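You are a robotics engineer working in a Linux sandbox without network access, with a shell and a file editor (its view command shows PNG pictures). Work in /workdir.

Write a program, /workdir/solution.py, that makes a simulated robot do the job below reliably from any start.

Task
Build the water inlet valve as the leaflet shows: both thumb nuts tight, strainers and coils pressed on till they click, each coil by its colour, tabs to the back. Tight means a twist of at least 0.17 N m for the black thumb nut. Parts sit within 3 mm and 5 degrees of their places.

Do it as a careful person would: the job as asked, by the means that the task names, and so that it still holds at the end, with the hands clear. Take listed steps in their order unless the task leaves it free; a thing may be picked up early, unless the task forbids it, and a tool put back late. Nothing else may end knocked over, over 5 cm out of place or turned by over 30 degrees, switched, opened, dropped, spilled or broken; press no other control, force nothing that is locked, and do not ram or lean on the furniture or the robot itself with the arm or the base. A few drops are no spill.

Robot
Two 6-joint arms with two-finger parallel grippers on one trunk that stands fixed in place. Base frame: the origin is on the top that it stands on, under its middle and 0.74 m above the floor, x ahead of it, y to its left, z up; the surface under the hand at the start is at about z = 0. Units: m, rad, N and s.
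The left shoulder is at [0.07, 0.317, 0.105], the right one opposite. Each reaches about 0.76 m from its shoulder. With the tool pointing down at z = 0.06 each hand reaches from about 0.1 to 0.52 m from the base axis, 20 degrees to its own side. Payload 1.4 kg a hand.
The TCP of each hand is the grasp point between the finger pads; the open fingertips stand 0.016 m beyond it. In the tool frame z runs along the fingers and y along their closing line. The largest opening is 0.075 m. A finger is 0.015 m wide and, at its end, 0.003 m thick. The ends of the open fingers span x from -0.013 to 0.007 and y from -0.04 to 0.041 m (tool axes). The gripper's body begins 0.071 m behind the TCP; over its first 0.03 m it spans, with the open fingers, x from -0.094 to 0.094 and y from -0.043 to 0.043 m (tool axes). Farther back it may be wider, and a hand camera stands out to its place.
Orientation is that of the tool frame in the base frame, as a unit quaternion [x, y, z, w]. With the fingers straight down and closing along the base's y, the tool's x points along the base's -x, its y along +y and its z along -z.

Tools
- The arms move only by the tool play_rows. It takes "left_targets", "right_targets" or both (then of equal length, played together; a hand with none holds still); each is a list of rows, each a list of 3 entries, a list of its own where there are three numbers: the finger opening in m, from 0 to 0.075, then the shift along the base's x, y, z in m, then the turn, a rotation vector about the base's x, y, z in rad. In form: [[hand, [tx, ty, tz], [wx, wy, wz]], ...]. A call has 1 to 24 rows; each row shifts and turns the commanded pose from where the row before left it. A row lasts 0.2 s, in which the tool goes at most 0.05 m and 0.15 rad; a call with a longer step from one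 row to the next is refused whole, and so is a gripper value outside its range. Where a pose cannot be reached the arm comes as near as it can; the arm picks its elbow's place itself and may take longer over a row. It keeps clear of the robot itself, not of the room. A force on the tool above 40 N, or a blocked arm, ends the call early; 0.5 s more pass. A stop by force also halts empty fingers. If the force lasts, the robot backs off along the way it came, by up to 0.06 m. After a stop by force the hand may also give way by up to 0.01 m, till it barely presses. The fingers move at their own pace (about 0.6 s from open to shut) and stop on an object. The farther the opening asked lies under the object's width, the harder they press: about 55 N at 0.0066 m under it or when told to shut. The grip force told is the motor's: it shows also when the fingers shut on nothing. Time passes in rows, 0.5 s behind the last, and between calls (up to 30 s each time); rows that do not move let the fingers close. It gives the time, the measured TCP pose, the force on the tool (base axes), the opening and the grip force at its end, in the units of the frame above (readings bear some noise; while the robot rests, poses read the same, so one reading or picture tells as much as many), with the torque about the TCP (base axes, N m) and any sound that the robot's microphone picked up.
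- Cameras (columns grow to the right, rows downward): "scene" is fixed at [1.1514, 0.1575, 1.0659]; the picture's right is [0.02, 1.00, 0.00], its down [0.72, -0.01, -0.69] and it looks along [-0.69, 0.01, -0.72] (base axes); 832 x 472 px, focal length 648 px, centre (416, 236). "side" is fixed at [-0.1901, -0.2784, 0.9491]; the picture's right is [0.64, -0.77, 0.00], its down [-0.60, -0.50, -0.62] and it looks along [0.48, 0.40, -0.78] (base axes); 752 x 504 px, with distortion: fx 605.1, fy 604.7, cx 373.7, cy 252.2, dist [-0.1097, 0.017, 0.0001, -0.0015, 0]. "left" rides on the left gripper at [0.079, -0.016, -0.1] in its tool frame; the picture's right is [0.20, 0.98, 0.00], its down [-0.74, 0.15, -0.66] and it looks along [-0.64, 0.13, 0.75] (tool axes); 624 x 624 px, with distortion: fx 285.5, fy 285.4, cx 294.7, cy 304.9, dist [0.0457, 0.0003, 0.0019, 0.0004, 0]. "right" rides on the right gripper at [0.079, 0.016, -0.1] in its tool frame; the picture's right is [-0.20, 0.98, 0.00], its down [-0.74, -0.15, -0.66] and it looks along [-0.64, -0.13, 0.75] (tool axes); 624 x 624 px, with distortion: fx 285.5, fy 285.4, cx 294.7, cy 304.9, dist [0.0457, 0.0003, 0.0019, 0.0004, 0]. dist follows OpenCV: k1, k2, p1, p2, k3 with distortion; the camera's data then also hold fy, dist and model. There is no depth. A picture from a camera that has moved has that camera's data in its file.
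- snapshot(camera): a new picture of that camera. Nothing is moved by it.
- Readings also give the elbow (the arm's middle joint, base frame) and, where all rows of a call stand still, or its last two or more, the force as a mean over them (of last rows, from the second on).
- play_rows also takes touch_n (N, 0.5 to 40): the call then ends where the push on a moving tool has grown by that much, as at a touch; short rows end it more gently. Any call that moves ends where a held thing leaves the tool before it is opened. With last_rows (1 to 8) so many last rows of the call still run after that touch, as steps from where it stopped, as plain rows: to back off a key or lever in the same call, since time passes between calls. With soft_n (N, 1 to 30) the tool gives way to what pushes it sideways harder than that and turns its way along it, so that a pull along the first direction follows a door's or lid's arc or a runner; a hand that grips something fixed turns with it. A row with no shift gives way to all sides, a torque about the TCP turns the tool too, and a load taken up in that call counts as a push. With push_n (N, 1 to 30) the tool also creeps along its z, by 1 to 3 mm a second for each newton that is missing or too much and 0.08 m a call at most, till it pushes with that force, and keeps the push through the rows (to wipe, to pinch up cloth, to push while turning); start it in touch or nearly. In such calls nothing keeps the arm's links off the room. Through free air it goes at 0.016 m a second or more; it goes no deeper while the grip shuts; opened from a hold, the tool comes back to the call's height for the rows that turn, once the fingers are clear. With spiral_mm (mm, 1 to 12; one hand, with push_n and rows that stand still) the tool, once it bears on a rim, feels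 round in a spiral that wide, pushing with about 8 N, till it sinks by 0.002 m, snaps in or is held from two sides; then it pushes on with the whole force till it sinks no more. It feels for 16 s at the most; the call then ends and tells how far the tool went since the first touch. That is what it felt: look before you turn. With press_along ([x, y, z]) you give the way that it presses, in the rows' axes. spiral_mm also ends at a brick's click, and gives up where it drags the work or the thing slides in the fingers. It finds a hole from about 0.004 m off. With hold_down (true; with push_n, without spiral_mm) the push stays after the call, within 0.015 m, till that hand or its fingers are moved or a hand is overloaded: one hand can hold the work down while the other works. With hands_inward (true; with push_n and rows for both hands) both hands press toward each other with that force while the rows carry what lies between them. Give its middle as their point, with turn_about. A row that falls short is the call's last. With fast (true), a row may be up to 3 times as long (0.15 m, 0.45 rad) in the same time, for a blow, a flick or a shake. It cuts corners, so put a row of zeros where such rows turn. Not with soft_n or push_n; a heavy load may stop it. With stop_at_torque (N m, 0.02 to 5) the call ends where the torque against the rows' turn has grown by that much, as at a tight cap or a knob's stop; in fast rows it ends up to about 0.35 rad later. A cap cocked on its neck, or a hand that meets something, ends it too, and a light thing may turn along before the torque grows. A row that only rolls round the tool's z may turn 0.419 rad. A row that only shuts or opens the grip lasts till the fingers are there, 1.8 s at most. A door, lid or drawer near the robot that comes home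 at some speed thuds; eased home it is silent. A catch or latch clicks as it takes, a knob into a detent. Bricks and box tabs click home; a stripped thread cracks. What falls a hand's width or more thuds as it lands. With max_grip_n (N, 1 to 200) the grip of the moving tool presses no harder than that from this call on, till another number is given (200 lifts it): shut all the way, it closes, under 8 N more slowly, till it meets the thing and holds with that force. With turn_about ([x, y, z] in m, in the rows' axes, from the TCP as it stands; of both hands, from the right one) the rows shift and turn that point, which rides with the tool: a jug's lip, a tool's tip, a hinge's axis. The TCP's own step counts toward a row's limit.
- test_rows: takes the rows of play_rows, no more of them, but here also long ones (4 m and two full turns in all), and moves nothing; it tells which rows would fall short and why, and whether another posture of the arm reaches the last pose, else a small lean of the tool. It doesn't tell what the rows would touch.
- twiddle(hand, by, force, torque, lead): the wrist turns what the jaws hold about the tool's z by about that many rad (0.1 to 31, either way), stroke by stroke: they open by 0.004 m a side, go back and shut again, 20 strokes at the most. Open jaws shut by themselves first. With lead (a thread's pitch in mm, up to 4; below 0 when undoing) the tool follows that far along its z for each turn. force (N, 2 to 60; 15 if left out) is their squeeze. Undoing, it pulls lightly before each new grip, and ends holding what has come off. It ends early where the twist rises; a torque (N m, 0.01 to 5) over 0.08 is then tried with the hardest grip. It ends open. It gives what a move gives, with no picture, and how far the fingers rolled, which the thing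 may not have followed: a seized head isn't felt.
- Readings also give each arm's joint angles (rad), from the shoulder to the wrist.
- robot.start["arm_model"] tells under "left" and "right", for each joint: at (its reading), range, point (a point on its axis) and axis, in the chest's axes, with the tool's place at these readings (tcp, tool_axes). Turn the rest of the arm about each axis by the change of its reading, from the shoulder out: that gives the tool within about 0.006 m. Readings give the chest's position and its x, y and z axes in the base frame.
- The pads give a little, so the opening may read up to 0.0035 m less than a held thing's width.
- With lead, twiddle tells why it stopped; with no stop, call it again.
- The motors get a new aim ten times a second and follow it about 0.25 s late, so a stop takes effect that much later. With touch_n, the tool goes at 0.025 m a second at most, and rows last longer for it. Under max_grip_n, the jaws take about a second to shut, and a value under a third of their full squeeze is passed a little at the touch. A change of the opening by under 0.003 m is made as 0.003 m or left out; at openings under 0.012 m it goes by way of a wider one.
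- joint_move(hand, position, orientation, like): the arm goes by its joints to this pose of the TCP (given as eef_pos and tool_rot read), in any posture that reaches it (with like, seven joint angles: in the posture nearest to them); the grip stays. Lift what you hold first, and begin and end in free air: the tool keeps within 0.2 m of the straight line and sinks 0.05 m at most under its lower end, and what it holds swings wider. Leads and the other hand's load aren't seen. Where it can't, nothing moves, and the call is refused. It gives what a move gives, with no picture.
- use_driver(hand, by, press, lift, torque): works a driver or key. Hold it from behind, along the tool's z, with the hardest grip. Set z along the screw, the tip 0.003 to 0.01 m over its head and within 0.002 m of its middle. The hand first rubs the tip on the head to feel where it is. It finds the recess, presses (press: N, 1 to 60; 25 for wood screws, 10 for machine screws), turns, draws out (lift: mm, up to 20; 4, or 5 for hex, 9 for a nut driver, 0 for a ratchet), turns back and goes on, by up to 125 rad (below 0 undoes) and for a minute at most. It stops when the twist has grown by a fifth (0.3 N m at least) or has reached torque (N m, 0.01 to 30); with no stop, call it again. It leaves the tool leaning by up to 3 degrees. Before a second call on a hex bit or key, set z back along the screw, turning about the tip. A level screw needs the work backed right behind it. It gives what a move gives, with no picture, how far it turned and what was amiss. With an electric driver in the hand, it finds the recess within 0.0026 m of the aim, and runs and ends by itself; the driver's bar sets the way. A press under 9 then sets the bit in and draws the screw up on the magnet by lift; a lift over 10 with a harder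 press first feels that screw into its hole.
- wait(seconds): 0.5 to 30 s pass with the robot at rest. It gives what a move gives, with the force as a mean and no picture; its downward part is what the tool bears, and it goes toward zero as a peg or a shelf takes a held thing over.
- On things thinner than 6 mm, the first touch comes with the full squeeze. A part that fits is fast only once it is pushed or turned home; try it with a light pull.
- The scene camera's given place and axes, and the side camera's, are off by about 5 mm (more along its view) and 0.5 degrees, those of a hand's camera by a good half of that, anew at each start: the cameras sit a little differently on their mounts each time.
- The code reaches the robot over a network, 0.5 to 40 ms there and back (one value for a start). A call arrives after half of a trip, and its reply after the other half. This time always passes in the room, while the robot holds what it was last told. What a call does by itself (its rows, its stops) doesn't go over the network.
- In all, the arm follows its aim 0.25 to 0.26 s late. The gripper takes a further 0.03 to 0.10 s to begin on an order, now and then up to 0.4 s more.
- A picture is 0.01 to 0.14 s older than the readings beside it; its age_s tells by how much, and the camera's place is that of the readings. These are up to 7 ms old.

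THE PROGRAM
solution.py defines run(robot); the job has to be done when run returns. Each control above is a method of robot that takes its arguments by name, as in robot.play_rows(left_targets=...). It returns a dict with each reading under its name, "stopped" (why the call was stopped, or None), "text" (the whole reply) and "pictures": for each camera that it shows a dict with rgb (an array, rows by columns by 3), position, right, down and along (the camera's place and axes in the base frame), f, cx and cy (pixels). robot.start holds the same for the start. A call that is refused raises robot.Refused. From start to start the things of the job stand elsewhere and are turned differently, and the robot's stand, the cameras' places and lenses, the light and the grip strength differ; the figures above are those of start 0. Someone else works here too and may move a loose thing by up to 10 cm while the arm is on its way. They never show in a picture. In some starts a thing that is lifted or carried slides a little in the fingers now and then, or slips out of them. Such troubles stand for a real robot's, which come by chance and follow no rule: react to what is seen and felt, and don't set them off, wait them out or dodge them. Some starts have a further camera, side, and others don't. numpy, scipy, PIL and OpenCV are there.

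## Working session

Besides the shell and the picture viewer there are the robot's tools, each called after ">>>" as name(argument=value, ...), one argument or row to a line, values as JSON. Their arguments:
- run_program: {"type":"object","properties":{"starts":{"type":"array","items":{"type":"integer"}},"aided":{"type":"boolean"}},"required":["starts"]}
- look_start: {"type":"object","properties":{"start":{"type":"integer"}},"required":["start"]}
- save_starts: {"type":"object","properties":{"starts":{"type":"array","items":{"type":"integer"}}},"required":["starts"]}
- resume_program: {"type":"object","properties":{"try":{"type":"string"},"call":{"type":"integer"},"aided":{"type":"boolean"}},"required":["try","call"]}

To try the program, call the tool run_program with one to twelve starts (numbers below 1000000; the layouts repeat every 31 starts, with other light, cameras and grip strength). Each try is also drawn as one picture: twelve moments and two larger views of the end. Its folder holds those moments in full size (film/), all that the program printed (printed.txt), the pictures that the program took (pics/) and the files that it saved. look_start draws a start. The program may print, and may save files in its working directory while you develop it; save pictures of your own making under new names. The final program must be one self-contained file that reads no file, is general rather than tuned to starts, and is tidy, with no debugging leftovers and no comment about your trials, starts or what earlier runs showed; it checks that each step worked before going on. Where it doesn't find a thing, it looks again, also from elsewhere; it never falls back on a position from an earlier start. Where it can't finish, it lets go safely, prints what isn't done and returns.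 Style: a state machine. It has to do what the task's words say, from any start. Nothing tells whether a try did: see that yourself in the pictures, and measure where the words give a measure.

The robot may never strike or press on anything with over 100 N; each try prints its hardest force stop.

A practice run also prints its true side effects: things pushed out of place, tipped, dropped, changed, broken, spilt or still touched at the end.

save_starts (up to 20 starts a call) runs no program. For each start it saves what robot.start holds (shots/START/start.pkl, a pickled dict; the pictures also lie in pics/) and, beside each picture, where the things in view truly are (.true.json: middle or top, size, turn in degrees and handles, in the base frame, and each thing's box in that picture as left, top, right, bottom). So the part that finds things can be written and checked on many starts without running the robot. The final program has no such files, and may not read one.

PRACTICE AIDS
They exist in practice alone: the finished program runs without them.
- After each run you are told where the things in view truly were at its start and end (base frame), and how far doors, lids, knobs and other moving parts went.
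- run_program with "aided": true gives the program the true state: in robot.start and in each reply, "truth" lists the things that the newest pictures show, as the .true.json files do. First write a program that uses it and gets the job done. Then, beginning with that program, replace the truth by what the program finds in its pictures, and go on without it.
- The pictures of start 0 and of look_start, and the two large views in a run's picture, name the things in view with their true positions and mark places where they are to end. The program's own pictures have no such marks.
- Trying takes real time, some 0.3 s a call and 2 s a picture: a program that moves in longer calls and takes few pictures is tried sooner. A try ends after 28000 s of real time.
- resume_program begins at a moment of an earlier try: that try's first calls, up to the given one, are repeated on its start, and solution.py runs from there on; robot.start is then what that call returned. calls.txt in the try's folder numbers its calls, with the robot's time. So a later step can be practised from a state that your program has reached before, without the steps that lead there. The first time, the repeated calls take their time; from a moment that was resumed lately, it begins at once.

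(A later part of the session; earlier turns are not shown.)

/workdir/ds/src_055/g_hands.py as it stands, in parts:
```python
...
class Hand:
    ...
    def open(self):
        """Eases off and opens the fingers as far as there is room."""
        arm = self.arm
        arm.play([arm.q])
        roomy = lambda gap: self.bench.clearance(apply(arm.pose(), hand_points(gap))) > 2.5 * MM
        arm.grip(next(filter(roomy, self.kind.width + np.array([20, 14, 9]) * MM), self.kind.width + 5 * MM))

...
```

>>> run_program(
  starts=[1000,1001,1002,1003,1004,1005,1006,1007,1008,1009,1010,1011],
)

```text
start 1000: the program ran to its end; ended at 1839 s after 1255 calls; force stops 0; side effects: none; picture: runs/055_start1000/film.png
truly, at the start (base frame, m): valve body middle [0.251, -0.08, 0.033], turned -149.0 degrees; diaphragm middle [0.163, 0.375, 0.007], turned 108.0 degrees; guide tube middle [0.276, 0.28, 0.027], turned -90.0 degrees; diaphragm middle [0.206, 0.21, 0.011], turned -90.0 degrees; guide tube middle [0.276, 0.21, 0.027], turned -90.0 degrees; diaphragm middle [0.206, 0.14, 0.011], turned -90.0 degrees; guide tube middle [0.276, 0.14, 0.027], turned -90.0 degrees; clamp plate middle [0.298, -0.345, 0.018], turned -88.0 degrees; black thumb nut middle [0.363, -0.283, 0.011], turned -88.0 degrees; strainer middle [0.346, 0.225, 0.013], turned -90.0 degrees; black thumb nut middle [0.366, -0.363, 0.011], turned -88.0 degrees; strainer middle [0.346, 0.155, 0.013], turned -90.0 degrees; red coil middle [0.2, -0.368, 0.019], turned -61.0 degrees; white coil middle [0.206, -0.421, 0.019], turned -88.0 degrees; blue coil middle [0.201, -0.277, 0.019], turned -88.0 degrees; coil tray middle [0.278, -0.346, 0.008], turned -88.0 degrees
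truly, at the end (base frame, m): valve body middle [0.251, -0.08, 0.033], turned -149.0 degrees; diaphragm middle [0.219, -0.116, 0.04], turned 35.0 degrees; guide tube middle [0.219, -0.117, 0.06], turned -103.0 degrees; diaphragm middle [0.259, -0.092, 0.04], turned -75.0 degrees; guide tube middle [0.258, -0.093, 0.06], turned -88.0 degrees; diaphragm middle [0.297, -0.069, 0.04], turned -148.0 degrees; guide tube middle [0.298, -0.068, 0.06], turned -73.0 degrees; clamp plate middle [0.258, -0.092, 0.053], turned 31.0 degrees; black thumb nut middle [0.334, -0.047, 0.061], turned -82.0 degrees; strainer middle [0.216, -0.067, 0.034], turned -13.0 degrees; black thumb nut middle [0.183, -0.138, 0.061], turned 98.0 degrees; strainer middle [0.256, -0.044, 0.034], turned -13.0 degrees; red coil middle [0.299, -0.072, 0.07], turned -148.0 degrees; white coil middle [0.26, -0.095, 0.07], turned -150.0 degrees; blue coil middle [0.221, -0.119, 0.07], turned -149.0 degrees; coil tray middle [0.278, -0.346, 0.008], turned -88.0 degrees
Setback: the diaphragm is no longer where it was.
The valve is built.

start 1001: the program ran to its end; ended at 2102 s after 1959 calls; force stops 0; side effects: none; picture: runs/055_start1001/film.png
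truly, at the start (base frame, m): valve body middle [0.232, -0.053, 0.033], turned 178.0 degrees; diaphragm middle [0.121, 0.362, 0.007], turned 71.0 degrees; guide tube middle [0.276, 0.28, 0.027], turned -90.0 degrees; diaphragm middle [0.109, 0.186, 0.007], turned -159.0 degrees; guide tube middle [0.276, 0.21, 0.027], turned -90.0 degrees; diaphragm middle [0.206, 0.14, 0.011], turned -90.0 degrees; guide tube middle [0.276, 0.14, 0.027], turned -90.0 degrees; clamp plate middle [0.304, -0.35, 0.018], turned -90.0 degrees; black thumb nut middle [0.371, -0.29, 0.011], turned -90.0 degrees; strainer middle [0.346, 0.225, 0.013], turned -90.0 degrees; black thumb nut middle [0.371, -0.37, 0.011], turned -90.0 degrees; strainer middle [0.346, 0.155, 0.013], turned -90.0 degrees; red coil middle [0.208, -0.378, 0.019], turned -126.0 degrees; white coil middle [0.226, -0.453, 0.019], turned 125.0 degrees; blue coil middle [0.21, -0.278, 0.019], turned -90.0 degrees; coil tray middle [0.284, -0.35, 0.008], turned -90.0 degrees
truly, at the end (base frame, m): valve body middle [0.231, -0.054, 0.033], turned 178.0 degrees; diaphragm middle [0.184, -0.065, 0.04], turned 67.0 degrees; guide tube middle [0.185, -0.066, 0.06], turned 118.0 degrees; diaphragm middle [0.231, -0.067, 0.04], turned -146.0 degrees; diaphragm middle [0.277, -0.069, 0.04], turned -152.0 degrees; guide tube middle [0.276, -0.07, 0.06], turned 43.0 degrees; clamp plate middle [0.231, -0.068, 0.053], turned -2.0 degrees; black thumb nut middle [0.319, -0.071, 0.061], turned -113.0 degrees; strainer middle [0.21, -0.024, 0.034], turned -63.0 degrees; black thumb nut middle [0.143, -0.064, 0.061], turned 67.0 degrees; strainer middle [0.256, -0.026, 0.034], turned -77.0 degrees; red coil middle [0.277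, -0.073, 0.07], turned 178.0 degrees; white coil middle [0.231, -0.071, 0.07], turned 178.0 degrees; blue coil middle [0.185, -0.069, 0.07], turned 178.0 degrees; coil tray middle [0.284, -0.35, 0.008], turned -90.0 degrees; seal tray middle [0.284, 0.21, 0.007], turned -90.0 degrees
Setback: the left arm was stopped on its way.
Setback: the diaphragm is no longer where it was.
The valve is built.

start 1002: the program ran to its end; ended at 1616 s after 1059 calls; force stops 0; side effects: none; picture: runs/055_start1002/film.png
truly, at the start (base frame, m): valve body middle [0.339, 0.162, 0.033], turned 22.0 degrees; diaphragm middle [0.236, 0.45, 0.011], turned 163.0 degrees; guide tube middle [0.326, 0.53, 0.027], turned -90.0 degrees; diaphragm middle [0.109, 0.61, 0.007], turned 53.0 degrees; guide tube middle [0.326, 0.46, 0.027], turned -90.0 degrees; diaphragm middle [0.256, 0.39, 0.011], turned -90.0 degrees; guide tube middle [0.326, 0.39, 0.027], turned -90.0 degrees; clamp plate middle [0.354, -0.1, 0.018], turned -90.0 degrees; black thumb nut middle [0.421, -0.04, 0.011], turned -90.0 degrees; strainer middle [0.396, 0.475, 0.013], turned -90.0 degrees; black thumb nut middle [0.421, -0.12, 0.011], turned -90.0 degrees; strainer middle [0.396, 0.405, 0.013], turned -90.0 degrees; red coil middle [0.249, -0.132, 0.019], turned 169.0 degrees; white coil middle [0.274, -0.206, 0.019], turned -38.0 degrees; blue coil middle [0.26, -0.028, 0.019], turned -90.0 degrees; seal tray middle [0.334, 0.46, 0.007], turned -90.0 degrees
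truly, at the end (base frame, m): valve body middle [0.339, 0.162, 0.033], turned 22.0 degrees; diaphragm middle [0.333, 0.175, 0.04], turned 67.0 degrees; guide tube middle [0.376, 0.193, 0.06], turned 159.0 degrees; diaphragm middle [0.376, 0.192, 0.04], turned -102.0 degrees; guide tube middle [0.333, 0.174, 0.06], turned 174.0 degrees; diaphragm middle [0.291, 0.157, 0.04], turned 174.0 degrees; guide tube middle [0.29, 0.158, 0.06], turned -171.0 degrees; clamp plate middle [0.332, 0.175, 0.053], turned 22.0 degrees; black thumb nut middle [0.252, 0.141, 0.061], turned -63.0 degrees; strainer middle [0.371, 0.144, 0.034], turned 128.0 degrees; black thumb nut middle [0.415, 0.208, 0.061], turned -167.0 degrees; strainer middle [0.328, 0.126, 0.034], turned 128.0 degrees; red coil middle [0.289, 0.161, 0.07], turned 22.0 degrees; white coil middle [0.332, 0.178, 0.07], turned 23.0 degrees; blue coil middle [0.375, 0.196, 0.07], turned 22.0 degrees; seal tray middle [0.334, 0.46, 0.007], turned -90.0 degrees
The valve is built.

start 1003: the program ran to its end; ended at 1825 s after 1234 calls; force stops 0; side effects: none; picture: runs/055_start1003/film.png
truly, at the start (base frame, m): valve body middle [0.241, 0.197, 0.033], turned 24.0 degrees; diaphragm middle [0.223, 0.528, 0.011], turned -143.0 degrees; guide tube middle [0.326, 0.53, 0.027], turned -90.0 degrees; diaphragm middle [0.256, 0.46, 0.011], turned -90.0 degrees; guide tube middle [0.326, 0.46, 0.027], turned -90.0 degrees; diaphragm middle [0.256, 0.39, 0.011], turned -90.0 degrees; guide tube middle [0.326, 0.39, 0.027], turned -90.0 degrees; clamp plate middle [0.354, -0.1, 0.018], turned -90.0 degrees; black thumb nut middle [0.421, -0.04, 0.011], turned -90.0 degrees; strainer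 middle [0.396, 0.475, 0.013], turned -90.0 degrees; black thumb nut middle [0.421, -0.12, 0.011], turned -90.0 degrees; strainer middle [0.396, 0.405, 0.013], turned -90.0 degrees; red coil middle [0.26, -0.1, 0.019], turned -90.0 degrees; white coil middle [0.26, -0.172, 0.019], turned -90.0 degrees; blue coil middle [0.26, -0.028, 0.019], turned -90.0 degrees; coil tray middle [0.334, -0.1, 0.008], turned -90.0 degrees
truly, at the end (base frame, m): valve body middle [0.24, 0.198, 0.033], turned 24.0 degrees; diaphragm middle [0.276, 0.229, 0.04], turned 151.0 degrees; guide tube middle [0.276, 0.23, 0.06], turned 159.0 degrees; diaphragm middle [0.235, 0.21, 0.04], turned 175.0 degrees; guide tube middle [0.234, 0.211, 0.06], turned 175.0 degrees; diaphragm middle [0.193, 0.191, 0.04], turned -170.0 degrees; guide tube middle [0.192, 0.192, 0.06], turned -170.0 degrees; clamp plate middle [0.234, 0.21, 0.053], turned 24.0 degrees; black thumb nut middle [0.154, 0.174, 0.061], turned 104.0 degrees; strainer middle [0.273, 0.181, 0.034], turned 114.0 degrees; black thumb nut middle [0.315, 0.247, 0.061], turned -31.0 degrees; strainer middle [0.231, 0.162, 0.034], turned 115.0 degrees; red coil middle [0.191, 0.195, 0.07], turned 25.0 degrees; white coil middle [0.233, 0.214, 0.07], turned 25.0 degrees; blue coil middle [0.275, 0.233, 0.07], turned 24.0 degrees; seal tray middle [0.334, 0.46, 0.007], turned -90.0 degrees
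Setback: the white coil slipped out of the fingers.
The valve is built.

start 1004: the program ran to its end; ended at 1663 s after 1137 calls; force stops 0; side effects: none; picture: runs/055_start1004/film.png
truly, at the start (base frame, m): valve body middle [0.317, 0.175, 0.033], turned 16.0 degrees; diaphragm middle [0.245, 0.62, 0.007], turned -95.0 degrees; guide tube middle [0.326, 0.53, 0.027], turned -90.0 degrees; diaphragm middle [0.184, 0.598, 0.007], turned 75.0 degrees; guide tube middle [0.326, 0.46, 0.027], turned -90.0 degrees; diaphragm middle [0.256, 0.39, 0.011], turned -90.0 degrees; guide tube middle [0.326, 0.39, 0.027], turned -90.0 degrees; clamp plate middle [0.354, -0.1, 0.018], turned -90.0 degrees; black thumb nut middle [0.421, -0.04, 0.011], turned -90.0 degrees; strainer middle [0.396, 0.475, 0.013], turned -90.0 degrees; black thumb nut middle [0.421, -0.12, 0.011], turned -90.0 degrees; strainer middle [0.396, 0.405, 0.013], turned -90.0 degrees; red coil middle [0.272, -0.092, 0.019], turned 6.0 degrees; white coil middle [0.232, -0.166, 0.019], turned 96.0 degrees; blue coil middle [0.26, -0.028, 0.019], turned -90.0 degrees; seal tray middle [0.334, 0.46, 0.007], turned -90.0 degrees
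truly, at the end (base frame, m): valve body middle [0.317, 0.175, 0.033], turned 16.0 degrees; diaphragm middle [0.357, 0.201, 0.04], turned 132.0 degrees; guide tube middle [0.357, 0.202, 0.06], turned 151.0 degrees; diaphragm middle [0.313, 0.188, 0.04], turned -150.0 degrees; guide tube middle [0.312, 0.189, 0.06], turned 167.0 degrees; diaphragm middle [0.269, 0.175, 0.04], turned 167.0 degrees; guide tube middle [0.268, 0.176, 0.06], turned -175.0 degrees; clamp plate middle [0.312, 0.188, 0.053], turned 16.0 degrees; black thumb nut middle [0.228, 0.164, 0.061], turned -63.0 degrees; strainer middle [0.347, 0.154, 0.034], turned 107.0 degrees; black thumb nut middle [0.397, 0.213, 0.061], turned 157.0 degrees; strainer middle [0.303, 0.141, 0.034], turned 106.0 degrees; red coil middle [0.268, 0.179, 0.07], turned 16.0 degrees; white coil middle [0.312, 0.192, 0.07], turned 16.0 degrees; blue coil middle [0.356, 0.205, 0.07], turned 16.0 degrees; seal tray middle [0.334, 0.46, 0.007], turned -90.0 degrees
The valve is built.

start 1005: the program ran to its end; ended at 1640 s after 1124 calls; force stops 0; side effects: none; picture: runs/055_start1005/film.png
truly, at the start (base frame, m): valve body middle [0.318, 0.178, 0.033], turned 17.0 degrees; diaphragm middle [0.063, 0.458, 0.007], turned 43.0 degrees; guide tube middle [0.326, 0.53, 0.027], turned -90.0 degrees; diaphragm middle [0.134, 0.42, 0.007], turned -171.0 degrees; guide tube middle [0.326, 0.46, 0.027], turned -90.0 degrees; diaphragm middle [0.256, 0.39, 0.011], turned -90.0 degrees; guide tube middle [0.326, 0.39, 0.027], turned -90.0 degrees; clamp plate middle [0.354, -0.1, 0.018], turned -90.0 degrees; black thumb nut middle [0.421, -0.04, 0.011], turned -90.0 degrees; strainer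 middle [0.396, 0.475, 0.013], turned -90.0 degrees; black thumb nut middle [0.421, -0.12, 0.011], turned -90.0 degrees; strainer middle [0.396, 0.405, 0.013], turned -90.0 degrees; red coil middle [0.26, -0.1, 0.019], turned -90.0 degrees; white coil middle [0.251, -0.197, 0.019], turned -38.0 degrees; blue coil middle [0.26, -0.028, 0.019], turned -90.0 degrees; coil tray middle [0.334, -0.1, 0.008], turned -90.0 degrees
truly, at the end (base frame, m): valve body middle [0.318, 0.178, 0.033], turned 18.0 degrees; guide tube middle [0.357, 0.206, 0.06], turned 153.0 degrees; guide tube middle [0.314, 0.192, 0.06], turned 170.0 degrees; diaphragm middle [0.314, 0.191, 0.04], turned 168.0 degrees; guide tube middle [0.27, 0.177, 0.06], turned -176.0 degrees; clamp plate middle [0.313, 0.191, 0.053], turned 18.0 degrees; black thumb nut middle [0.23, 0.165, 0.061], turned 100.0 degrees; strainer middle [0.349, 0.158, 0.034], turned 108.0 degrees; black thumb nut middle [0.398, 0.218, 0.061], turned -38.0 degrees; strainer middle [0.305, 0.144, 0.034], turned 109.0 degrees; red coil middle [0.269, 0.181, 0.07], turned 18.0 degrees; white coil middle [0.313, 0.195, 0.07], turned 18.0 degrees; blue coil middle [0.357, 0.209, 0.07], turned 18.0 degrees; seal tray middle [0.334, 0.46, 0.007], turned -90.0 degrees; coil tray middle [0.334, -0.1, 0.008], turned -90.0 degrees; valve leaflet middle [0.589, 0.175, 0.133], turned -91.0 degrees
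Setback: the diaphragm is no longer where it was.
The valve is built.

start 1006: the program ran to its end; ended at 1668 s after 1172 calls; force stops 0; side effects: none; picture: runs/055_start1006/film.png
truly, at the start (base frame, m): valve body middle [0.304, 0.185, 0.033], turned 29.0 degrees; diaphragm middle [0.13, 0.475, 0.007], turned 50.0 degrees; guide tube middle [0.326, 0.53, 0.027], turned -90.0 degrees; diaphragm middle [0.173, 0.415, 0.007], turned 167.0 degrees; guide tube middle [0.326, 0.46, 0.027], turned -90.0 degrees; diaphragm middle [0.256, 0.39, 0.011], turned -90.0 degrees; guide tube middle [0.326, 0.39, 0.027], turned -90.0 degrees; clamp plate middle [0.354, -0.1, 0.018], turned -90.0 degrees; black thumb nut middle [0.421, -0.04, 0.011], turned -90.0 degrees; strainer middle [0.396, 0.475, 0.013], turned -90.0 degrees; black thumb nut middle [0.421, -0.12, 0.011], turned -90.0 degrees; strainer middle [0.396, 0.405, 0.013], turned -90.0 degrees; red coil middle [0.262, -0.109, 0.019], turned -94.0 degrees; white coil middle [0.264, -0.19, 0.019], turned 97.0 degrees; blue coil middle [0.26, -0.028, 0.019], turned -90.0 degrees; coil tray middle [0.334, -0.1, 0.008], turned -90.0 degrees
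truly, at the end (base frame, m): valve body middle [0.303, 0.186, 0.033], turned 30.0 degrees; diaphragm middle [0.297, 0.198, 0.04], turned -85.0 degrees; guide tube middle [0.336, 0.221, 0.06], turned 165.0 degrees; diaphragm middle [0.257, 0.176, 0.04], turned 108.0 degrees; guide tube middle [0.296, 0.198, 0.06], turned 180.0 degrees; diaphragm middle [0.336, 0.221, 0.04], turned 180.0 degrees; guide tube middle [0.256, 0.175, 0.06], turned -162.0 degrees; clamp plate middle [0.295, 0.198, 0.053], turned 30.0 degrees; black thumb nut middle [0.22, 0.155, 0.061], turned 125.0 degrees; strainer middle [0.337, 0.172, 0.034], turned 136.0 degrees; black thumb nut middle [0.373, 0.242, 0.061], turned -114.0 degrees; strainer middle [0.297, 0.149, 0.034], turned 135.0 degrees; red coil middle [0.255, 0.179, 0.07], turned 30.0 degrees; white coil middle [0.295, 0.201, 0.07], turned 30.0 degrees; blue coil middle [0.335, 0.224, 0.07], turned 30.0 degrees; seal tray middle [0.334, 0.46, 0.007], turned -90.0 degrees
The valve is built.

start 1007: the program ran to its end; ended at 1795 s after 1222 calls; force stops 0; side effects: none; picture: runs/055_start1007/film.png
truly, at the start (base frame, m): valve body middle [0.239, -0.077, 0.033], turned -23.0 degrees; diaphragm middle [0.201, 0.254, 0.011], turned -110.0 degrees; guide tube middle [0.276, 0.28, 0.027], turned -90.0 degrees; diaphragm middle [0.013, 0.169, 0.007], turned -59.0 degrees; guide tube middle [0.276, 0.21, 0.027], turned -90.0 degrees; diaphragm middle [0.206, 0.14, 0.011], turned -90.0 degrees; guide tube middle [0.276, 0.14, 0.027], turned -90.0 degrees; clamp plate middle [0.304, -0.35, 0.018], turned -90.0 degrees; black thumb nut middle [0.371, -0.29, 0.011], turned -90.0 degrees; strainer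 middle [0.346, 0.225, 0.013], turned -90.0 degrees; black thumb nut middle [0.371, -0.37, 0.011], turned -90.0 degrees; strainer middle [0.346, 0.155, 0.013], turned -90.0 degrees; red coil middle [0.21, -0.35, 0.019], turned -90.0 degrees; white coil middle [0.169, -0.453, 0.02], turned 35.0 degrees; blue coil middle [0.21, -0.278, 0.019], turned -90.0 degrees; coil tray middle [0.284, -0.35, 0.008], turned -90.0 degrees
truly, at the end (base frame, m): valve body middle [0.239, -0.077, 0.033], turned -23.0 degrees; diaphragm middle [0.287, -0.082, 0.04], turned 167.0 degrees; guide tube middle [0.287, -0.082, 0.06], turned 143.0 degrees; diaphragm middle [0.245, -0.065, 0.04], turned 172.0 degrees; guide tube middle [0.244, -0.064, 0.06], turned 142.0 degrees; diaphragm middle [0.203, -0.047, 0.04], turned 171.0 degrees; guide tube middle [0.202, -0.046, 0.06], turned 157.0 degrees; clamp plate middle [0.244, -0.065, 0.053], turned -23.0 degrees; black thumb nut middle [0.164, -0.03, 0.061], turned -139.0 degrees; strainer middle [0.249, -0.113, 0.034], turned -142.0 degrees; black thumb nut middle [0.326, -0.098, 0.061], turned 43.0 degrees; strainer middle [0.207, -0.095, 0.034], turned -158.0 degrees; red coil middle [0.204, -0.043, 0.07], turned -23.0 degrees; white coil middle [0.246, -0.061, 0.07], turned -23.0 degrees; blue coil middle [0.288, -0.079, 0.07], turned -24.0 degrees; coil tray middle [0.284, -0.35, 0.008], turned -90.0 degrees
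Setback: the clamp plate slipped out of the fingers.
The valve is built.

start 1008: the program ran to its end; ended at 1607 s after 1101 calls; force stops 0; side effects: none; picture: runs/055_start1008/film.png
truly, at the start (base frame, m): valve body middle [0.252, 0.184, 0.033], turned 150.0 degrees; diaphragm middle [0.245, 0.463, 0.011], turned 133.0 degrees; guide tube middle [0.326, 0.53, 0.027], turned -90.0 degrees; diaphragm middle [0.182, 0.509, 0.007], turned -35.0 degrees; guide tube middle [0.326, 0.46, 0.027], turned -90.0 degrees; diaphragm middle [0.256, 0.39, 0.011], turned -90.0 degrees; guide tube middle [0.326, 0.39, 0.027], turned -90.0 degrees; clamp plate middle [0.354, -0.1, 0.018], turned -90.0 degrees; black thumb nut middle [0.421, -0.04, 0.011], turned -90.0 degrees; strainer middle [0.396, 0.475, 0.013], turned -90.0 degrees; black thumb nut middle [0.421, -0.12, 0.011], turned -90.0 degrees; strainer middle [0.396, 0.405, 0.013], turned -90.0 degrees; red coil middle [0.234, -0.079, 0.019], turned -3.0 degrees; white coil middle [0.269, -0.185, 0.019], turned 17.0 degrees; blue coil middle [0.26, -0.028, 0.019], turned -90.0 degrees; coil tray middle [0.334, -0.1, 0.008], turned -90.0 degrees
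truly, at the end (base frame, m): valve body middle [0.252, 0.184, 0.033], turned 150.0 degrees; diaphragm middle [0.205, 0.194, 0.04], turned -30.0 degrees; guide tube middle [0.204, 0.195, 0.06], turned 106.0 degrees; guide tube middle [0.245, 0.173, 0.06], turned 114.0 degrees; diaphragm middle [0.285, 0.149, 0.04], turned 121.0 degrees; guide tube middle [0.285, 0.15, 0.06], turned 136.0 degrees; clamp plate middle [0.245, 0.172, 0.053], turned -29.0 degrees; black thumb nut middle [0.321, 0.128, 0.061], turned 47.0 degrees; strainer middle [0.246, 0.221, 0.034], turned -106.0 degrees; black thumb nut middle [0.168, 0.215, 0.061], turned 141.0 degrees; strainer middle [0.286, 0.198, 0.034], turned -104.0 degrees; red coil middle [0.283, 0.146, 0.07], turned 150.0 degrees; white coil middle [0.243, 0.169, 0.07], turned 152.0 degrees; blue coil middle [0.203, 0.192, 0.07], turned 151.0 degrees; seal tray middle [0.334, 0.46, 0.007], turned -90.0 degrees; coil tray middle [0.334, -0.1, 0.008], turned -90.0 degrees
Setback: the guide tube is no longer where it was.
The valve is built.

start 1009: the program ran to its end; ended at 1984 s after 1395 calls; force stops 0; side effects: none; picture: runs/055_start1009/film.png
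truly, at the start (base frame, m): valve body middle [0.224, -0.076, 0.033], turned -136.0 degrees; diaphragm middle [0.172, 0.261, 0.011], turned -2.0 degrees; guide tube middle [0.276, 0.28, 0.027], turned -90.0 degrees; diaphragm middle [0.17, 0.191, 0.011], turned 107.0 degrees; guide tube middle [0.276, 0.21, 0.027], turned -90.0 degrees; diaphragm middle [0.206, 0.14, 0.011], turned -90.0 degrees; guide tube middle [0.276, 0.14, 0.027], turned -90.0 degrees; clamp plate middle [0.304, -0.35, 0.018], turned -90.0 degrees; black thumb nut middle [0.371, -0.29, 0.011], turned -90.0 degrees; strainer middle [0.346, 0.225, 0.013], turned -90.0 degrees; black thumb nut middle [0.371, -0.37, 0.011], turned -90.0 degrees; strainer middle [0.346, 0.155, 0.013], turned -90.0 degrees; red coil middle [0.21, -0.35, 0.019], turned -90.0 degrees; white coil middle [0.167, -0.404, 0.02], turned 87.0 degrees; blue coil middle [0.21, -0.278, 0.019], turned -90.0 degrees; coil tray middle [0.284, -0.35, 0.008], turned -90.0 degrees
truly, at the end (base frame, m): valve body middle [0.224, -0.076, 0.033], turned -136.0 degrees; diaphragm middle [0.201, -0.119, 0.04], turned -79.0 degrees; guide tube middle [0.2, -0.119, 0.06], turned -166.0 degrees; diaphragm middle [0.234, -0.086, 0.04], turned 30.0 degrees; guide tube middle [0.233, -0.087, 0.06], turned -2.0 degrees; diaphragm middle [0.267, -0.055, 0.04], turned -136.0 degrees; guide tube middle [0.266, -0.055, 0.06], turned -136.0 degrees; clamp plate middle [0.233, -0.087, 0.053], turned 44.0 degrees; black thumb nut middle [0.297, -0.025, 0.061], turned -66.0 degrees; strainer middle [0.187, -0.072, 0.034], turned 18.0 degrees; black thumb nut middle [0.17, -0.148, 0.061], turned 108.0 degrees; strainer middle [0.22, -0.04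, 0.034], turned 14.0 degrees; red coil middle [0.269, -0.057, 0.07], turned -135.0 degrees; white coil middle [0.236, -0.089, 0.07], turned -136.0 degrees; blue coil middle [0.203, -0.121, 0.07], turned -135.0 degrees; coil tray middle [0.284, -0.35, 0.008], turned -90.0 degrees
Setback: the guide tube at +0 mm does not go in.
Setback: the red coil at -46 mm stops short.
Setback: the fingers did not get round the blue coil.
Setback: the blue coil slipped out of the fingers.
The valve is built.

start 1010: the program ran to its end; ended at 1614 s after 1119 calls; force stops 0; side effects: none; picture: runs/055_start1010/film.png
truly, at the start (base frame, m): valve body middle [0.339, 0.195, 0.033], turned -32.0 degrees; diaphragm middle [0.07, 0.529, 0.007], turned -36.0 degrees; guide tube middle [0.326, 0.53, 0.027], turned -90.0 degrees; diaphragm middle [0.239, 0.555, 0.011], turned -70.0 degrees; guide tube middle [0.326, 0.46, 0.027], turned -90.0 degrees; diaphragm middle [0.256, 0.39, 0.011], turned -90.0 degrees; guide tube middle [0.326, 0.39, 0.027], turned -90.0 degrees; clamp plate middle [0.354, -0.1, 0.018], turned -90.0 degrees; black thumb nut middle [0.421, -0.04, 0.011], turned -90.0 degrees; strainer middle [0.396, 0.475, 0.013], turned -90.0 degrees; black thumb nut middle [0.421, -0.12, 0.011], turned -90.0 degrees; strainer middle [0.396, 0.405, 0.013], turned -90.0 degrees; red coil middle [0.225, -0.122, 0.019], turned 75.0 degrees; white coil middle [0.233, -0.203, 0.019], turned 158.0 degrees; blue coil middle [0.26, -0.028, 0.019], turned -90.0 degrees; seal tray middle [0.334, 0.46, 0.007], turned -90.0 degrees
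truly, at the end (base frame, m): valve body middle [0.339, 0.195, 0.033], turned -32.0 degrees; diaphragm middle [0.346, 0.207, 0.04], turned -67.0 degrees; guide tube middle [0.385, 0.183, 0.06], turned -76.0 degrees; diaphragm middle [0.385, 0.183, 0.04], turned -101.0 degrees; guide tube middle [0.346, 0.207, 0.06], turned -62.0 degrees; diaphragm middle [0.307, 0.231, 0.04], turned -60.0 degrees; guide tube middle [0.307, 0.231, 0.06], turned -46.0 degrees; clamp plate middle [0.345, 0.207, 0.053], turned -32.0 degrees; black thumb nut middle [0.271, 0.253, 0.061], turned -135.0 degrees; strainer middle [0.343, 0.159, 0.034], turned 75.0 degrees; black thumb nut middle [0.421, 0.161, 0.061], turned 125.0 degrees; strainer middle [0.304, 0.183, 0.034], turned 74.0 degrees; red coil middle [0.309, 0.234, 0.07], turned -32.0 degrees; white coil middle [0.348, 0.21, 0.07], turned -31.0 degrees; blue coil middle [0.387, 0.186, 0.07], turned -31.0 degrees; seal tray middle [0.334, 0.46, 0.007], turned -90.0 degrees
The valve is built.

start 1011: the program ran to its end; ended at 2078 s after 1533 calls; force stops 0; side effects: none; picture: runs/055_start1011/film.png
truly, at the start (base frame, m): valve body middle [0.271, -0.047, 0.033], turned -178.0 degrees; diaphragm middle [0.177, 0.315, 0.007], turned 85.0 degrees; guide tube middle [0.326, 0.33, 0.027], turned -90.0 degrees; diaphragm middle [0.262, 0.414, 0.007], turned 104.0 degrees; guide tube middle [0.326, 0.26, 0.027], turned -90.0 degrees; diaphragm middle [0.256, 0.19, 0.011], turned -90.0 degrees; guide tube middle [0.326, 0.19, 0.027], turned -90.0 degrees; clamp plate middle [0.348, -0.28, 0.018], turned -89.0 degrees; black thumb nut middle [0.414, -0.22, 0.011], turned -89.0 degrees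; strainer middle [0.396, 0.275, 0.013], turned -90.0 degrees; black thumb nut middle [0.415, -0.3, 0.011], turned -89.0 degrees; strainer middle [0.396, 0.205, 0.013], turned -90.0 degrees; red coil middle [0.248, -0.311, 0.019], turned 167.0 degrees; white coil middle [0.225, -0.369, 0.019], turned 80.0 degrees; blue coil middle [0.253, -0.21, 0.019], turned -89.0 degrees; seal tray middle [0.334, 0.26, 0.007], turned -90.0 degrees
truly, at the end (base frame, m): valve body middle [0.271, -0.047, 0.033], turned -178.0 degrees; diaphragm middle [0.272, -0.06, 0.04], turned -47.0 degrees; guide tube middle [0.225, -0.063, 0.06], turned -102.0 degrees; diaphragm middle [0.226, -0.062, 0.04], turned -30.0 degrees; guide tube middle [0.271, -0.061, 0.06], turned -101.0 degrees; diaphragm middle [0.317, -0.059, 0.04], turned -103.0 degrees; guide tube middle [0.317, -0.059, 0.06], turned -102.0 degrees; clamp plate middle [0.271, -0.061, 0.053], turned -178.0 degrees; black thumb nut middle [0.184, -0.065, 0.061], turned -113.0 degrees; strainer middle [0.247, -0.019, 0.034], turned -43.0 degrees; black thumb nut middle [0.359, -0.057, 0.061], turned 73.0 degrees; strainer middle [0.293, -0.017, 0.034], turned -42.0 degrees; red coil middle [0.318, -0.062, 0.07], turned -178.0 degrees; white coil middle [0.272, -0.064, 0.07], turned -178.0 degrees; blue coil middle [0.226, -0.066, 0.07], turned -178.0 degrees; coil tray middle [0.328, -0.281, 0.008], turned -89.0 degrees
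Setback: the diaphragm is no longer where it was.
Setback: the guide tube at +0 mm does not go in.
The valve is built.
```

```bash
cd /workdir; ls runs/055_start1000 runs/055_start1000/film | head -40; head -c 1500 runs/055_start1000/calls.txt; grep -c snap runs/055_start10*/calls.txt; grep -n twiddle runs/055_start1000/calls.txt | cut -c1-400 | head
```

```text
runs/055_start1000:
calls.txt
film
film.png
pics
printed.txt
solution.py

runs/055_start1000/film:
00_0s.png
01_46s.png
02_100s.png
03_176s.png
04_291s.png
05_455s.png
06_625s.png
07_817s.png
08_1009s.png
09_1258s.png
10_1559s.png
11_1839s.png
1 0.8 s joint_move
2 3.9 s play_rows
3 4.6 s joint_move
4 7.8 s play_rows
5 7.9 s test_rows
6 7.9 s test_rows
7 7.9 s test_rows
8 7.9 s test_rows
9 8.0 s test_rows
10 8.0 s test_rows
11 8.0 s test_rows
12 8.0 s test_rows
13 8.0 s test_rows
14 8.7 s joint_move
15 12.2 s play_rows
16 12.3 s snapshot
17 13.0 s joint_move
18 17.3 s play_rows
19 17.3 s snapshot
20 18.0 s joint_move
21 23.4 s play_rows
22 24.1 s play_rows
23 24.1 s snapshot
24 24.8 s joint_move
25 28.9 s play_rows
26 28.9 s snapshot
27 29.6 s joint_move
28 35.1 s play_rows
29 36.8 s play_rows
30 36.8 s snapshot
31 37.5 s joint_move
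32 40.8 s play_rows
33 40.8 s snapshot
34 41.5 s joint_move
35 46.0 s play_rows
36 46.0 s snapshot
37 46.8 s joint_move
38 52.1 s play_rows
39 53.6 s play_rows
40 53.6 s snapshot
41 54.3 s joint_move
42 58.0 s play_rows
43 58.0 s snapshot
44 58.8 s joint_move
45 64.1 s play_rows
46 65.8 s play_rows
47 65.9 s test_rows
48 65.9 s test_rows
49 66.0 s test_rows
50 66.0 s test_rows
51 66.0 s test_rows
52 66.0 s test_rows
53 66.0 s test_rows
54 66.1 s test_rows
55 66.1 s test_rows
56 66.8 s joint_move
57 72.1 s play_rows
58 73.4 s play_rows
59 73.4 s snapshot
60 74.1 s joint_move
61 79.5 s play_rows
62 81.2 s play_rows
63 81.2 s snapshot
64 81.9 s joint_move
65 85.0 s play_rows
66 85.0 s snapshot
67 85.7 s joint_move
68 90.1 s play_rows
69 90.1 s snapshot
70 90.8 s joint_move
71 93.9 s play_rows
72 93.9 s snapshot
73 94.6 s joint_move
74 100.1 s play_rows
75 102.8 s play_rows
76 102.8 s snapshruns/055_start1000/calls.txt:169
runs/055_start1001/calls.txt:190
runs/055_start1002/calls.txt:137
runs/055_start1003/calls.txt:159
runs/055_start1004/calls.txt:160
runs/055_start1005/calls.txt:155
runs/055_start1006/calls.txt:153
runs/055_start1007/calls.txt:164
runs/055_start1008/calls.txt:152
runs/055_start1009/calls.txt:205
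runs/055_start1010/calls.txt:141
runs/055_start1011/calls.txt:216
```

View /workdir/runs/055_start1009/film.png

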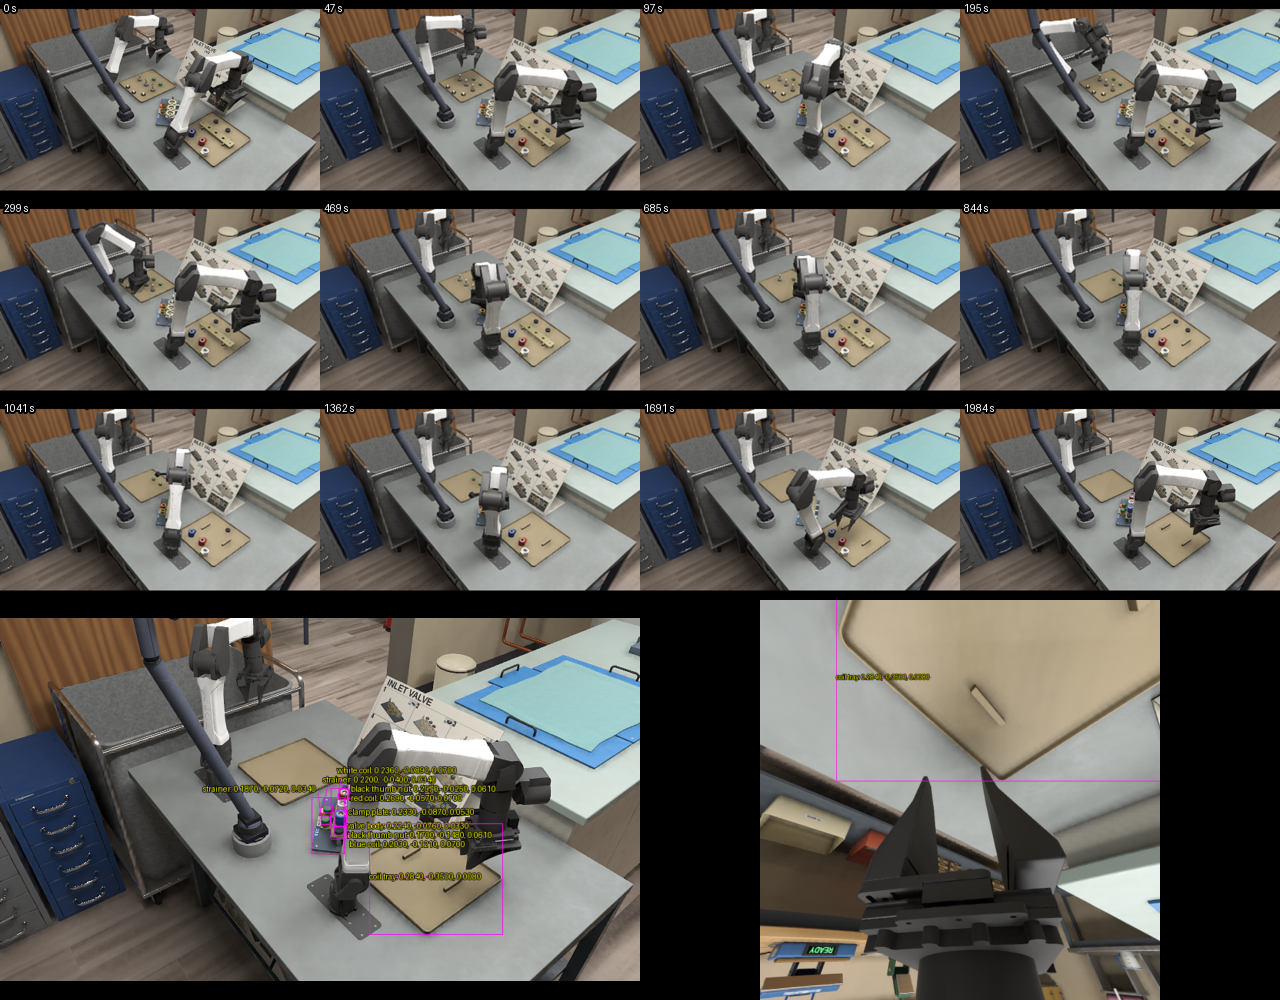

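```bash
cd /workdir && sed -n '/    def press(self)/,$p' src/g_hands.py; ls exp; ls runs | awk -F_start '{ if ($2%31==2) print }'
```

```text
    def press(self):
        """Presses harder and harder till the part clicks; tells whether it did."""
        arm, q = self.arm, self.arm.q
        for force in np.arange(6, 50, 3):
            if not self.bear(force, q) or arm.clicks or arm.force[2] > 35:
                break
        self.bear(0, q)
        return arm.clicks > 0

    def get_on_top(self, rest):
        """Lets the part go where it rests and sets the fingertips on its rim."""
        arm = self.arm
        on_top = pose(pointing_down(heading_of(arm.pose())), rest[:3, 3] + UP * (self.kind.top + TIP))
        self.open()
        arm.anchor()
        arm.line(shifted(on_top, UP * 9 * MM), pace=0.3)
        arm.settle(shifted(on_top, UP * 7 * MM), 1.0 * MM, 1.5 * MM)
        arm.grip(self.kind.width - 8 * MM)
        arm.line(shifted(on_top, -UP * MM), pace=0.15)

    # Screwing: the tool swings about the nut's axis; swing is its turn from pointing outward, clockwise.

    def swung(self, axis, swing):
        return pose(pointing_down(self.arm.azimuth(axis) - swing), axis)

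    def swing(self, axis):
        return wrap(self.arm.azimuth(axis) - heading_of(self.arm.pose()))

    def arc(self, axis, end):
        start, path = self.swing(axis), [self.arm.q]
        for swing in np.linspace(start, end, int(abs(end - start) / 0.14) + 2)[1:]:
            path.append(self.arm.reaching(self.swung(axis, swing), path[-1]))
        return path[1:]

    def swing_limit(self, axis, side):
        """How far the tool can swing to that side and open there."""
        arm, swing = self.arm, self.swing(axis)
        for limit in side * np.arange(1.6, side * swing, -0.1):
            path = self.arc(axis, limit + 0.15 * side)
            if self.roomy(axis, limit) and min(map(arm.chain.margin, path)) > 0.03 and arm.allows(path, ROUND_NUT):
                return limit
        return swing

    def roomy(self, axis, swing):
        points = apply(self.swung(axis, swing), hand_points(ROUND_NUT))
        return self.bench.clearance(points[points[:, 2] > NUT.mouths[0]]) > 4.5 * MM

    def regrip(self, axis, swing):
        """Lets the nut go and takes it again at that swing; the fingers hop, to keep off the next tube."""
        arm = self.arm
        arm.play([arm.q])
        arm.grip(ROUND_NUT)
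        arm.anchor()
        hop = self.arc(axis + UP * 8 * MM, swing)
        over = arm.reaching(self.swung(axis + UP * 8 * MM, self.swing(axis)), arm.q)
        arm.follow([over, over, *hop, hop[-1], arm.reaching(self.swung(axis, swing), hop[-1])])
        arm.settle(self.swung(axis, swing), 1.5 * MM, 1.5 * MM, 2 * DEG)
        arm.grip(0.0)
        self.check_hold()

    def tighten(self, axis, limit):
        """Turns on in small steps till the twist is ample; gives the greatest twist that was read."""
        arm, most = self.arm, 0.0
        for swing in np.arange(self.swing(axis), limit, 4 * DEG)[1:]:
            moved = arm.play([arm.reaching(self.swung(axis, swing), arm.q)] * 2)
            most = max(most, arm.torque[2])
            if most > AMPLE_TWIST or not moved:
                break
        return most

    def screw(self, rest):
        """Runs the nut down stroke by stroke and tightens it; tells whether it got tight."""
        arm = self.arm
        axis = rest[:3, 3] + UP * (TIP + 5.5 * MM - self.kind.slide)
        first, last = self.swing_limit(axis, -1), self.swing_limit(axis, 1)
        turned, twists = 0.0, []
        while turned < 70 and last - first > 0.5:
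            self.regrip(axis, first)
            path = self.arc(axis, last)
            if turned < 5:
                self.bear(2)
                path = [arm.bearing(q, 2) for q in path]
            ran = arm.play(path, stop_at_torque=0.1)
            turned += max(0.5, self.swing(axis) - first)
            if not ran and turned > 15:
                starts = np.arange(min(-0.5, last - 1.2), first, -0.1)
                self.regrip(axis, next((start for start in starts if self.roomy(axis, start)), first))
                twists.append(self.tighten(axis, min(last, 0.9)))
                if twists[-1] > AMPLE_TWIST or min([0.0, *twists][-2:]) > LEAST_TWIST:
                    return True
        return False

along.py
arm.py
base.py
doubt.py
drops.py
e1.py
e2.py
e3.py
e4.py
e5.py
e6.py
kin.py
vis.py
004_start2
023_start33
030_start2
031_start2
034_start2
036_start312
037_start2
037_start33
041_start374
```

```bash
cd /workdir && cat > chk.py <<'E'
import numpy as np,sys
# start | valve x y yaw | plate x y yaw | nut nut | strainer strainer | red white blue (x y yaw), mm
for l in open(sys.argv[1]):
    v=np.array(l.replace('|',' ').split(),float); s=int(v[0]); o=v[1:3]; a=np.radians(v[3]); R=np.array([[np.cos(a),np.sin(a)],[-np.sin(a),np.cos(a)]])
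    P=lambda i:R@(v[i:i+2]-o)
    sym=lambda p:np.array([abs(p[0]),p[1]])
    e=dict(plate=P(4)-[0,13.7],n1=sym(P(7))-[88,13.7],n2=sym(P(9))-[88,13.7],s1=sym(P(11))-[23,-28.6],s2=sym(P(13))-[23,-28.6],red=P(15)-[-46,17.2],white=P(18)-[0,17.2],blue=P(21)-[46,17.2])
    yaw=[(v[i]-v[3]+180)%360-180 for i in(17,20,23)]
    print(s,'worst mm %.1f'%max(np.linalg.norm(x) for x in e.values()),'coil turn',yaw and [int(y) for y in yaw],'plate turn',int((v[6]-v[3]+90)%180-90))
E
cat > ds/end055.txt <<'E'
1000 251 -80 -149|258 -92 31|334 -47 183 -138|216 -67 256 -44|299 -72 -148 260 -95 -150 221 -119 -149
1001 231 -54 178|231 -68 -2|319 -71 143 -64|210 -24 256 -26|277 -73 178 231 -71 178 185 -69 178
1002 339 162 22|332 175 22|252 141 415 208|371 144 328 126|289 161 22 332 178 23 375 196 22
1003 240 198 24|234 210 24|154 174 315 247|273 181 231 162|191 195 25 233 214 25 275 233 24
1004 317 175 16|312 188 16|228 164 397 213|347 154 303 141|268 179 16 312 192 16 356 205 16
1005 318 178 18|313 191 18|230 165 398 218|349 158 305 144|269 181 18 313 195 18 357 209 18
1006 303 186 30|295 198 30|220 155 373 242|337 172 297 149|255 179 30 295 201 30 335 224 30
1007 239 -77 -23|244 -65 -23|164 -30 326 -98|249 -113 207 -95|204 -43 -23 246 -61 -23 288 -79 -24
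1008 252 184 150|245 172 -29|321 128 168 215|246 221 286 198|283 146 150 243 169 152 203 192 151
1009 224 -76 -136|233 -87 44|297 -25 170 -148|187 -72 220 -40|269 -57 -135 236 -89 -136 203 -121 -135
1010 339 195 -32|345 207 -32|271 253 421 161|343 159 304 183|309 234 -32 348 210 -31 387 186 -31
1011 271 -47 -178|271 -61 -178|184 -65 359 -57|247 -19 293 -17|318 -62 -178 272 -64 -178 226 -66 -178
E
python chk.py ds/end055.txt
```

```text
1000 worst mm 1.0 coil turn [1, -1, 0] plate turn 0
1001 worst mm 1.2 coil turn [0, 0, 0] plate turn 0
1002 worst mm 1.9 coil turn [0, 1, 0] plate turn 0
1003 worst mm 0.7 coil turn [1, 1, 0] plate turn 0
1004 worst mm 1.2 coil turn [0, 0, 0] plate turn 0
1005 worst mm 1.2 coil turn [0, 0, 0] plate turn 0
1006 worst mm 1.2 coil turn [0, 0, 0] plate turn 0
1007 worst mm 1.0 coil turn [0, 0, -1] plate turn 0
1008 worst mm 1.5 coil turn [0, 2, 1] plate turn 1
1009 worst mm 1.3 coil turn [1, 0, 1] plate turn 0
1010 worst mm 1.3 coil turn [0, 1, 1] plate turn 0
1011 worst mm 1.3 coil turn [0, 0, 0] plate turn 0
```

```bash
cd /workdir && for r in 030_start2 031_start2 034_start2 037_start2 037_start33; do echo "=== $r"; sed -n '/^def experiment/,$p' runs/$r/solution.py | cut -c1-220 | head -60; echo '--- printed'; head -c 2500 runs/$r/printed.txt; done
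```

```text
=== 030_start2
def experiment(R):
    global VICTIMS,LIMIT
    plate=int(abs(R.start['pictures']['scene']['position'][0])*1e4)%2
    VICTIMS,LIMIT=([PLATE],9) if plate else (COILS,5)
    if not plate: del LEAFLET[7:11]
    j=Job(R); b=j.bench; s=j.wake
    while s is not None and time.time()-T0<3300:
        try: s=s()
        except Setback as e:
            if s==j.choose:
                name=j.seat.kind.name; views=b.survey(b.valve[:3,3],.18)
                for arm in (b.builder,b.helper):
                    for q in b.valve_viewpoints(arm,b.valve[:3,3]+UP*.03)[:4 if arm is b.builder else 2]: b.travel(arm,q); views.append(b.picture(arm))
                save_views('f%03d_%s'%(NPIC[0],name.replace(' ','_')),views,b); log('STUCK',name,e,'call',R.n)
                if j.seat.kind not in COILS[:2]: break
                j.seat=b.seats[b.seats.index(j.seat)+1]; j.rounds=0; j.unchecked=False
            else: s=j.recover; j.rounds=0; j.setbacks+=1
--- printed
t); c=dict(rep)
                ~~~~~~~~~~~~~~~~~^^^^^
           ~~~~~~~~~~~~^^
Refused: the rows must be a list of 1 to 24 entries

=== 031_start2
def experiment(R):
    global VICTIMS,LIMIT
    plate=int(abs(R.start['pictures']['scene']['position'][0])*1e4)%2
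    VICTIMS,LIMIT=([PLATE],9) if plate else (COILS,5)
    if not plate: del LEAFLET[7:11]
    j=Job(R); b=j.bench; s=j.wake
    while s is not None and time.time()-T0<3300:
        try: s=s()
        except Setback as e:
            if s==j.choose:
                name=j.seat.kind.name; views=b.survey(b.valve[:3,3],.18)
                for arm in (b.builder,b.helper):
                    for q in b.valve_viewpoints(arm,b.valve[:3,3]+UP*.03)[:4 if arm is b.builder else 2]: b.travel(arm,q); views.append(b.picture(arm))
                save_views('f%03d_%s'%(NPIC[0],name.replace(' ','_')),views,b); log('STUCK',name,e,'call',R.n)
                if j.seat.kind not in COILS[:2]: break
                j.seat=b.seats[b.seats.index(j.seat)+1]; j.rounds=0; j.unchecked=False
            else: s=j.recover; j.rounds=0; j.setbacks+=1
--- printed
                                  ~~~~~~^^
  File "solution.py", line 1837, in foot
    return self.arm.pose() @ self.held
           ~~~~~~~~~~~~~~~~^~~~~~~~~~~
ValueError: matmul: Input operand 1 does not have enough dimensions (has 0, gufunc core with signature (n?,k),(k,m?)->(n?,m?) requires 1)

=== 034_start2
def experiment(R):
    global VICTIMS,LIMIT
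    plate=int(abs(R.start['pictures']['scene']['position'][0])*1e4)%2
    VICTIMS,LIMIT=([PLATE],9) if plate else (COILS,5)
    if not plate: del LEAFLET[7:11]
    j=Job(R); b=j.bench; s=j.wake
    while s is not None and time.time()-T0<3300:
        try: s=s()
        except Setback as e:
            if s==j.choose:
                name=j.seat.kind.name; views=b.survey(b.valve[:3,3],.18)
                for arm in (b.builder,b.helper):
                    for q in b.valve_viewpoints(arm,b.valve[:3,3]+UP*.03)[:4 if arm is b.builder else 2]: b.travel(arm,q); views.append(b.picture(arm))
                save_views('f%03d_%s'%(NPIC[0],name.replace(' ','_')),views,b); log('STUCK',name,e,'call',R.n)
                if j.seat.kind not in COILS[:2]: break
                j.seat=b.seats[b.seats.index(j.seat)+1]; j.rounds=0; j.unchecked=False
            else: s=j.recover; j.rounds=0; j.setbacks+=1
--- printed
=== 037_start2
def experiment(R):
    j=Job(R); b=j.bench; s=j.wake
    while s!=j.choose: s=s()
    part=[p for p in b.parts if p.kind is RED][0]; arm=b.builder
    def tell(*w):
        b.picture(arm); T=arm.pose()
        log(' @',*w,'pic',NPIC[0],'tcp',T[:3,3]*1e3,'z-axis',T[:2,2],'gap',arm.gap,'F',arm.force,'M',arm.torque,[(t['name'][:3],round(t['centre'][2]*1e3),t['tilt'],t['yaw']) for t in R.truth if 'coil' in t['name']])
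    def grab(heading,lean):
        g=Grasp(arm,RED,heading-yaw_of(part.pose),lean); log(' @ grab',heading,lean,j.planner.can_take(g,part.upright))
        h=Hand(b,g); h.approach(part); h.take(part); tell('taken'); return h
    def claw():
        heading=next(x*DEG for x in (25,30,20,35,40,45) if j.planner.can_take(Grasp(arm,RED,x*DEG-yaw_of(part.pose),-.95),part.upright) or x==45)
        h=grab(heading,-.76); T0=arm.pose(); spur=apply(T0,[-.085,0,-.05]); ax=T0[:3,1]
        at=lambda k:shifted(pose(rot(ax*.05*k),spur)@shifted(T0,-spur),-UP*2*MM*k)
        for k in range(1,10):
            ok=arm.play([arm.joints_for(at(k),arm.q)]*3); tell('claw',k,ok)
            if not ok or not h.holding(): break
        arm.line(T0,.3); return h
    def rock():
        h=grab(22*DEG,0); T0=arm.pose(); foot=h.foot()[:3,3]
        arm.rise(12*MM); tell('up'); R.wait(seconds=30); tell('waited')
        for a in (.15,-.15,.3,-.3,.45,-.45):
            ok=arm.line(pose(rot([a,0,0]),foot+UP*2*MM)@shifted(T0,-foot),.5,still=2); tell('rock',a,ok)
            if not h.holding(): break
        arm.line(T0,.3); return h
    for f in (claw,rock)[::1 if R.start['pictures']['scene']['position'][0]*1e4%2<1 else -1]:
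        try:
            h=f(); arm.rise(20*MM); tell('test'); arm.rise(-20*MM); h.let_go()
        except Exception: log(traceback.format_exc()); arm.grip(.05); arm.rise(.04)
--- printed
=== 037_start33
def experiment(R):
    j=Job(R); b=j.bench; s=j.wake
    while s!=j.choose: s=s()
    part=[p for p in b.parts if p.kind is RED][0]; arm=b.builder
    def tell(*w):
        b.picture(arm); T=arm.pose()
        log(' @',*w,'pic',NPIC[0],'tcp',T[:3,3]*1e3,'z-axis',T[:2,2],'gap',arm.gap,'F',arm.force,'M',arm.torque,[(t['name'][:3],round(t['centre'][2]*1e3),t['tilt'],t['yaw']) for t in R.truth if 'coil' in t['name']])
    def grab(heading,lean):
        g=Grasp(arm,RED,heading-yaw_of(part.pose),lean); log(' @ grab',heading,lean,j.planner.can_take(g,part.upright))
        h=Hand(b,g); h.approach(part); h.take(part); tell('taken'); return h
    def claw():
        heading=next(x*DEG for x in (25,30,20,35,40,45) if j.planner.can_take(Grasp(arm,RED,x*DEG-yaw_of(part.pose),-.95),part.upright) or x==45)
        h=grab(heading,-.76); T0=arm.pose(); spur=apply(T0,[-.085,0,-.05]); ax=T0[:3,1]
        at=lambda k:shifted(pose(rot(ax*.05*k),spur)@shifted(T0,-spur),-UP*2*MM*k)
        for k in range(1,10):
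            ok=arm.play([arm.joints_for(at(k),arm.q)]*3); tell('claw',k,ok)
            if not ok or not h.holding(): break
        arm.line(T0,.3); return h
    def rock():
        h=grab(22*DEG,0); T0=arm.pose(); foot=h.foot()[:3,3]
        arm.rise(12*MM); tell('up'); R.wait(seconds=30); tell('waited')
        for a in (.15,-.15,.3,-.3,.45,-.45):
            ok=arm.line(pose(rot([a,0,0]),foot+UP*2*MM)@shifted(T0,-foot),.5,still=2); tell('rock',a,ok)
            if not h.holding(): break
        arm.line(T0,.3); return h
    for f in (claw,rock)[::1 if R.start['pictures']['scene']['position'][0]*1e4%2<1 else -1]:
        try:
            h=f(); arm.rise(20*MM); tell('test'); arm.rise(-20*MM); h.let_go()
        except Exception: log(traceback.format_exc()); arm.grip(.05); arm.rise(.04)
--- printed
```

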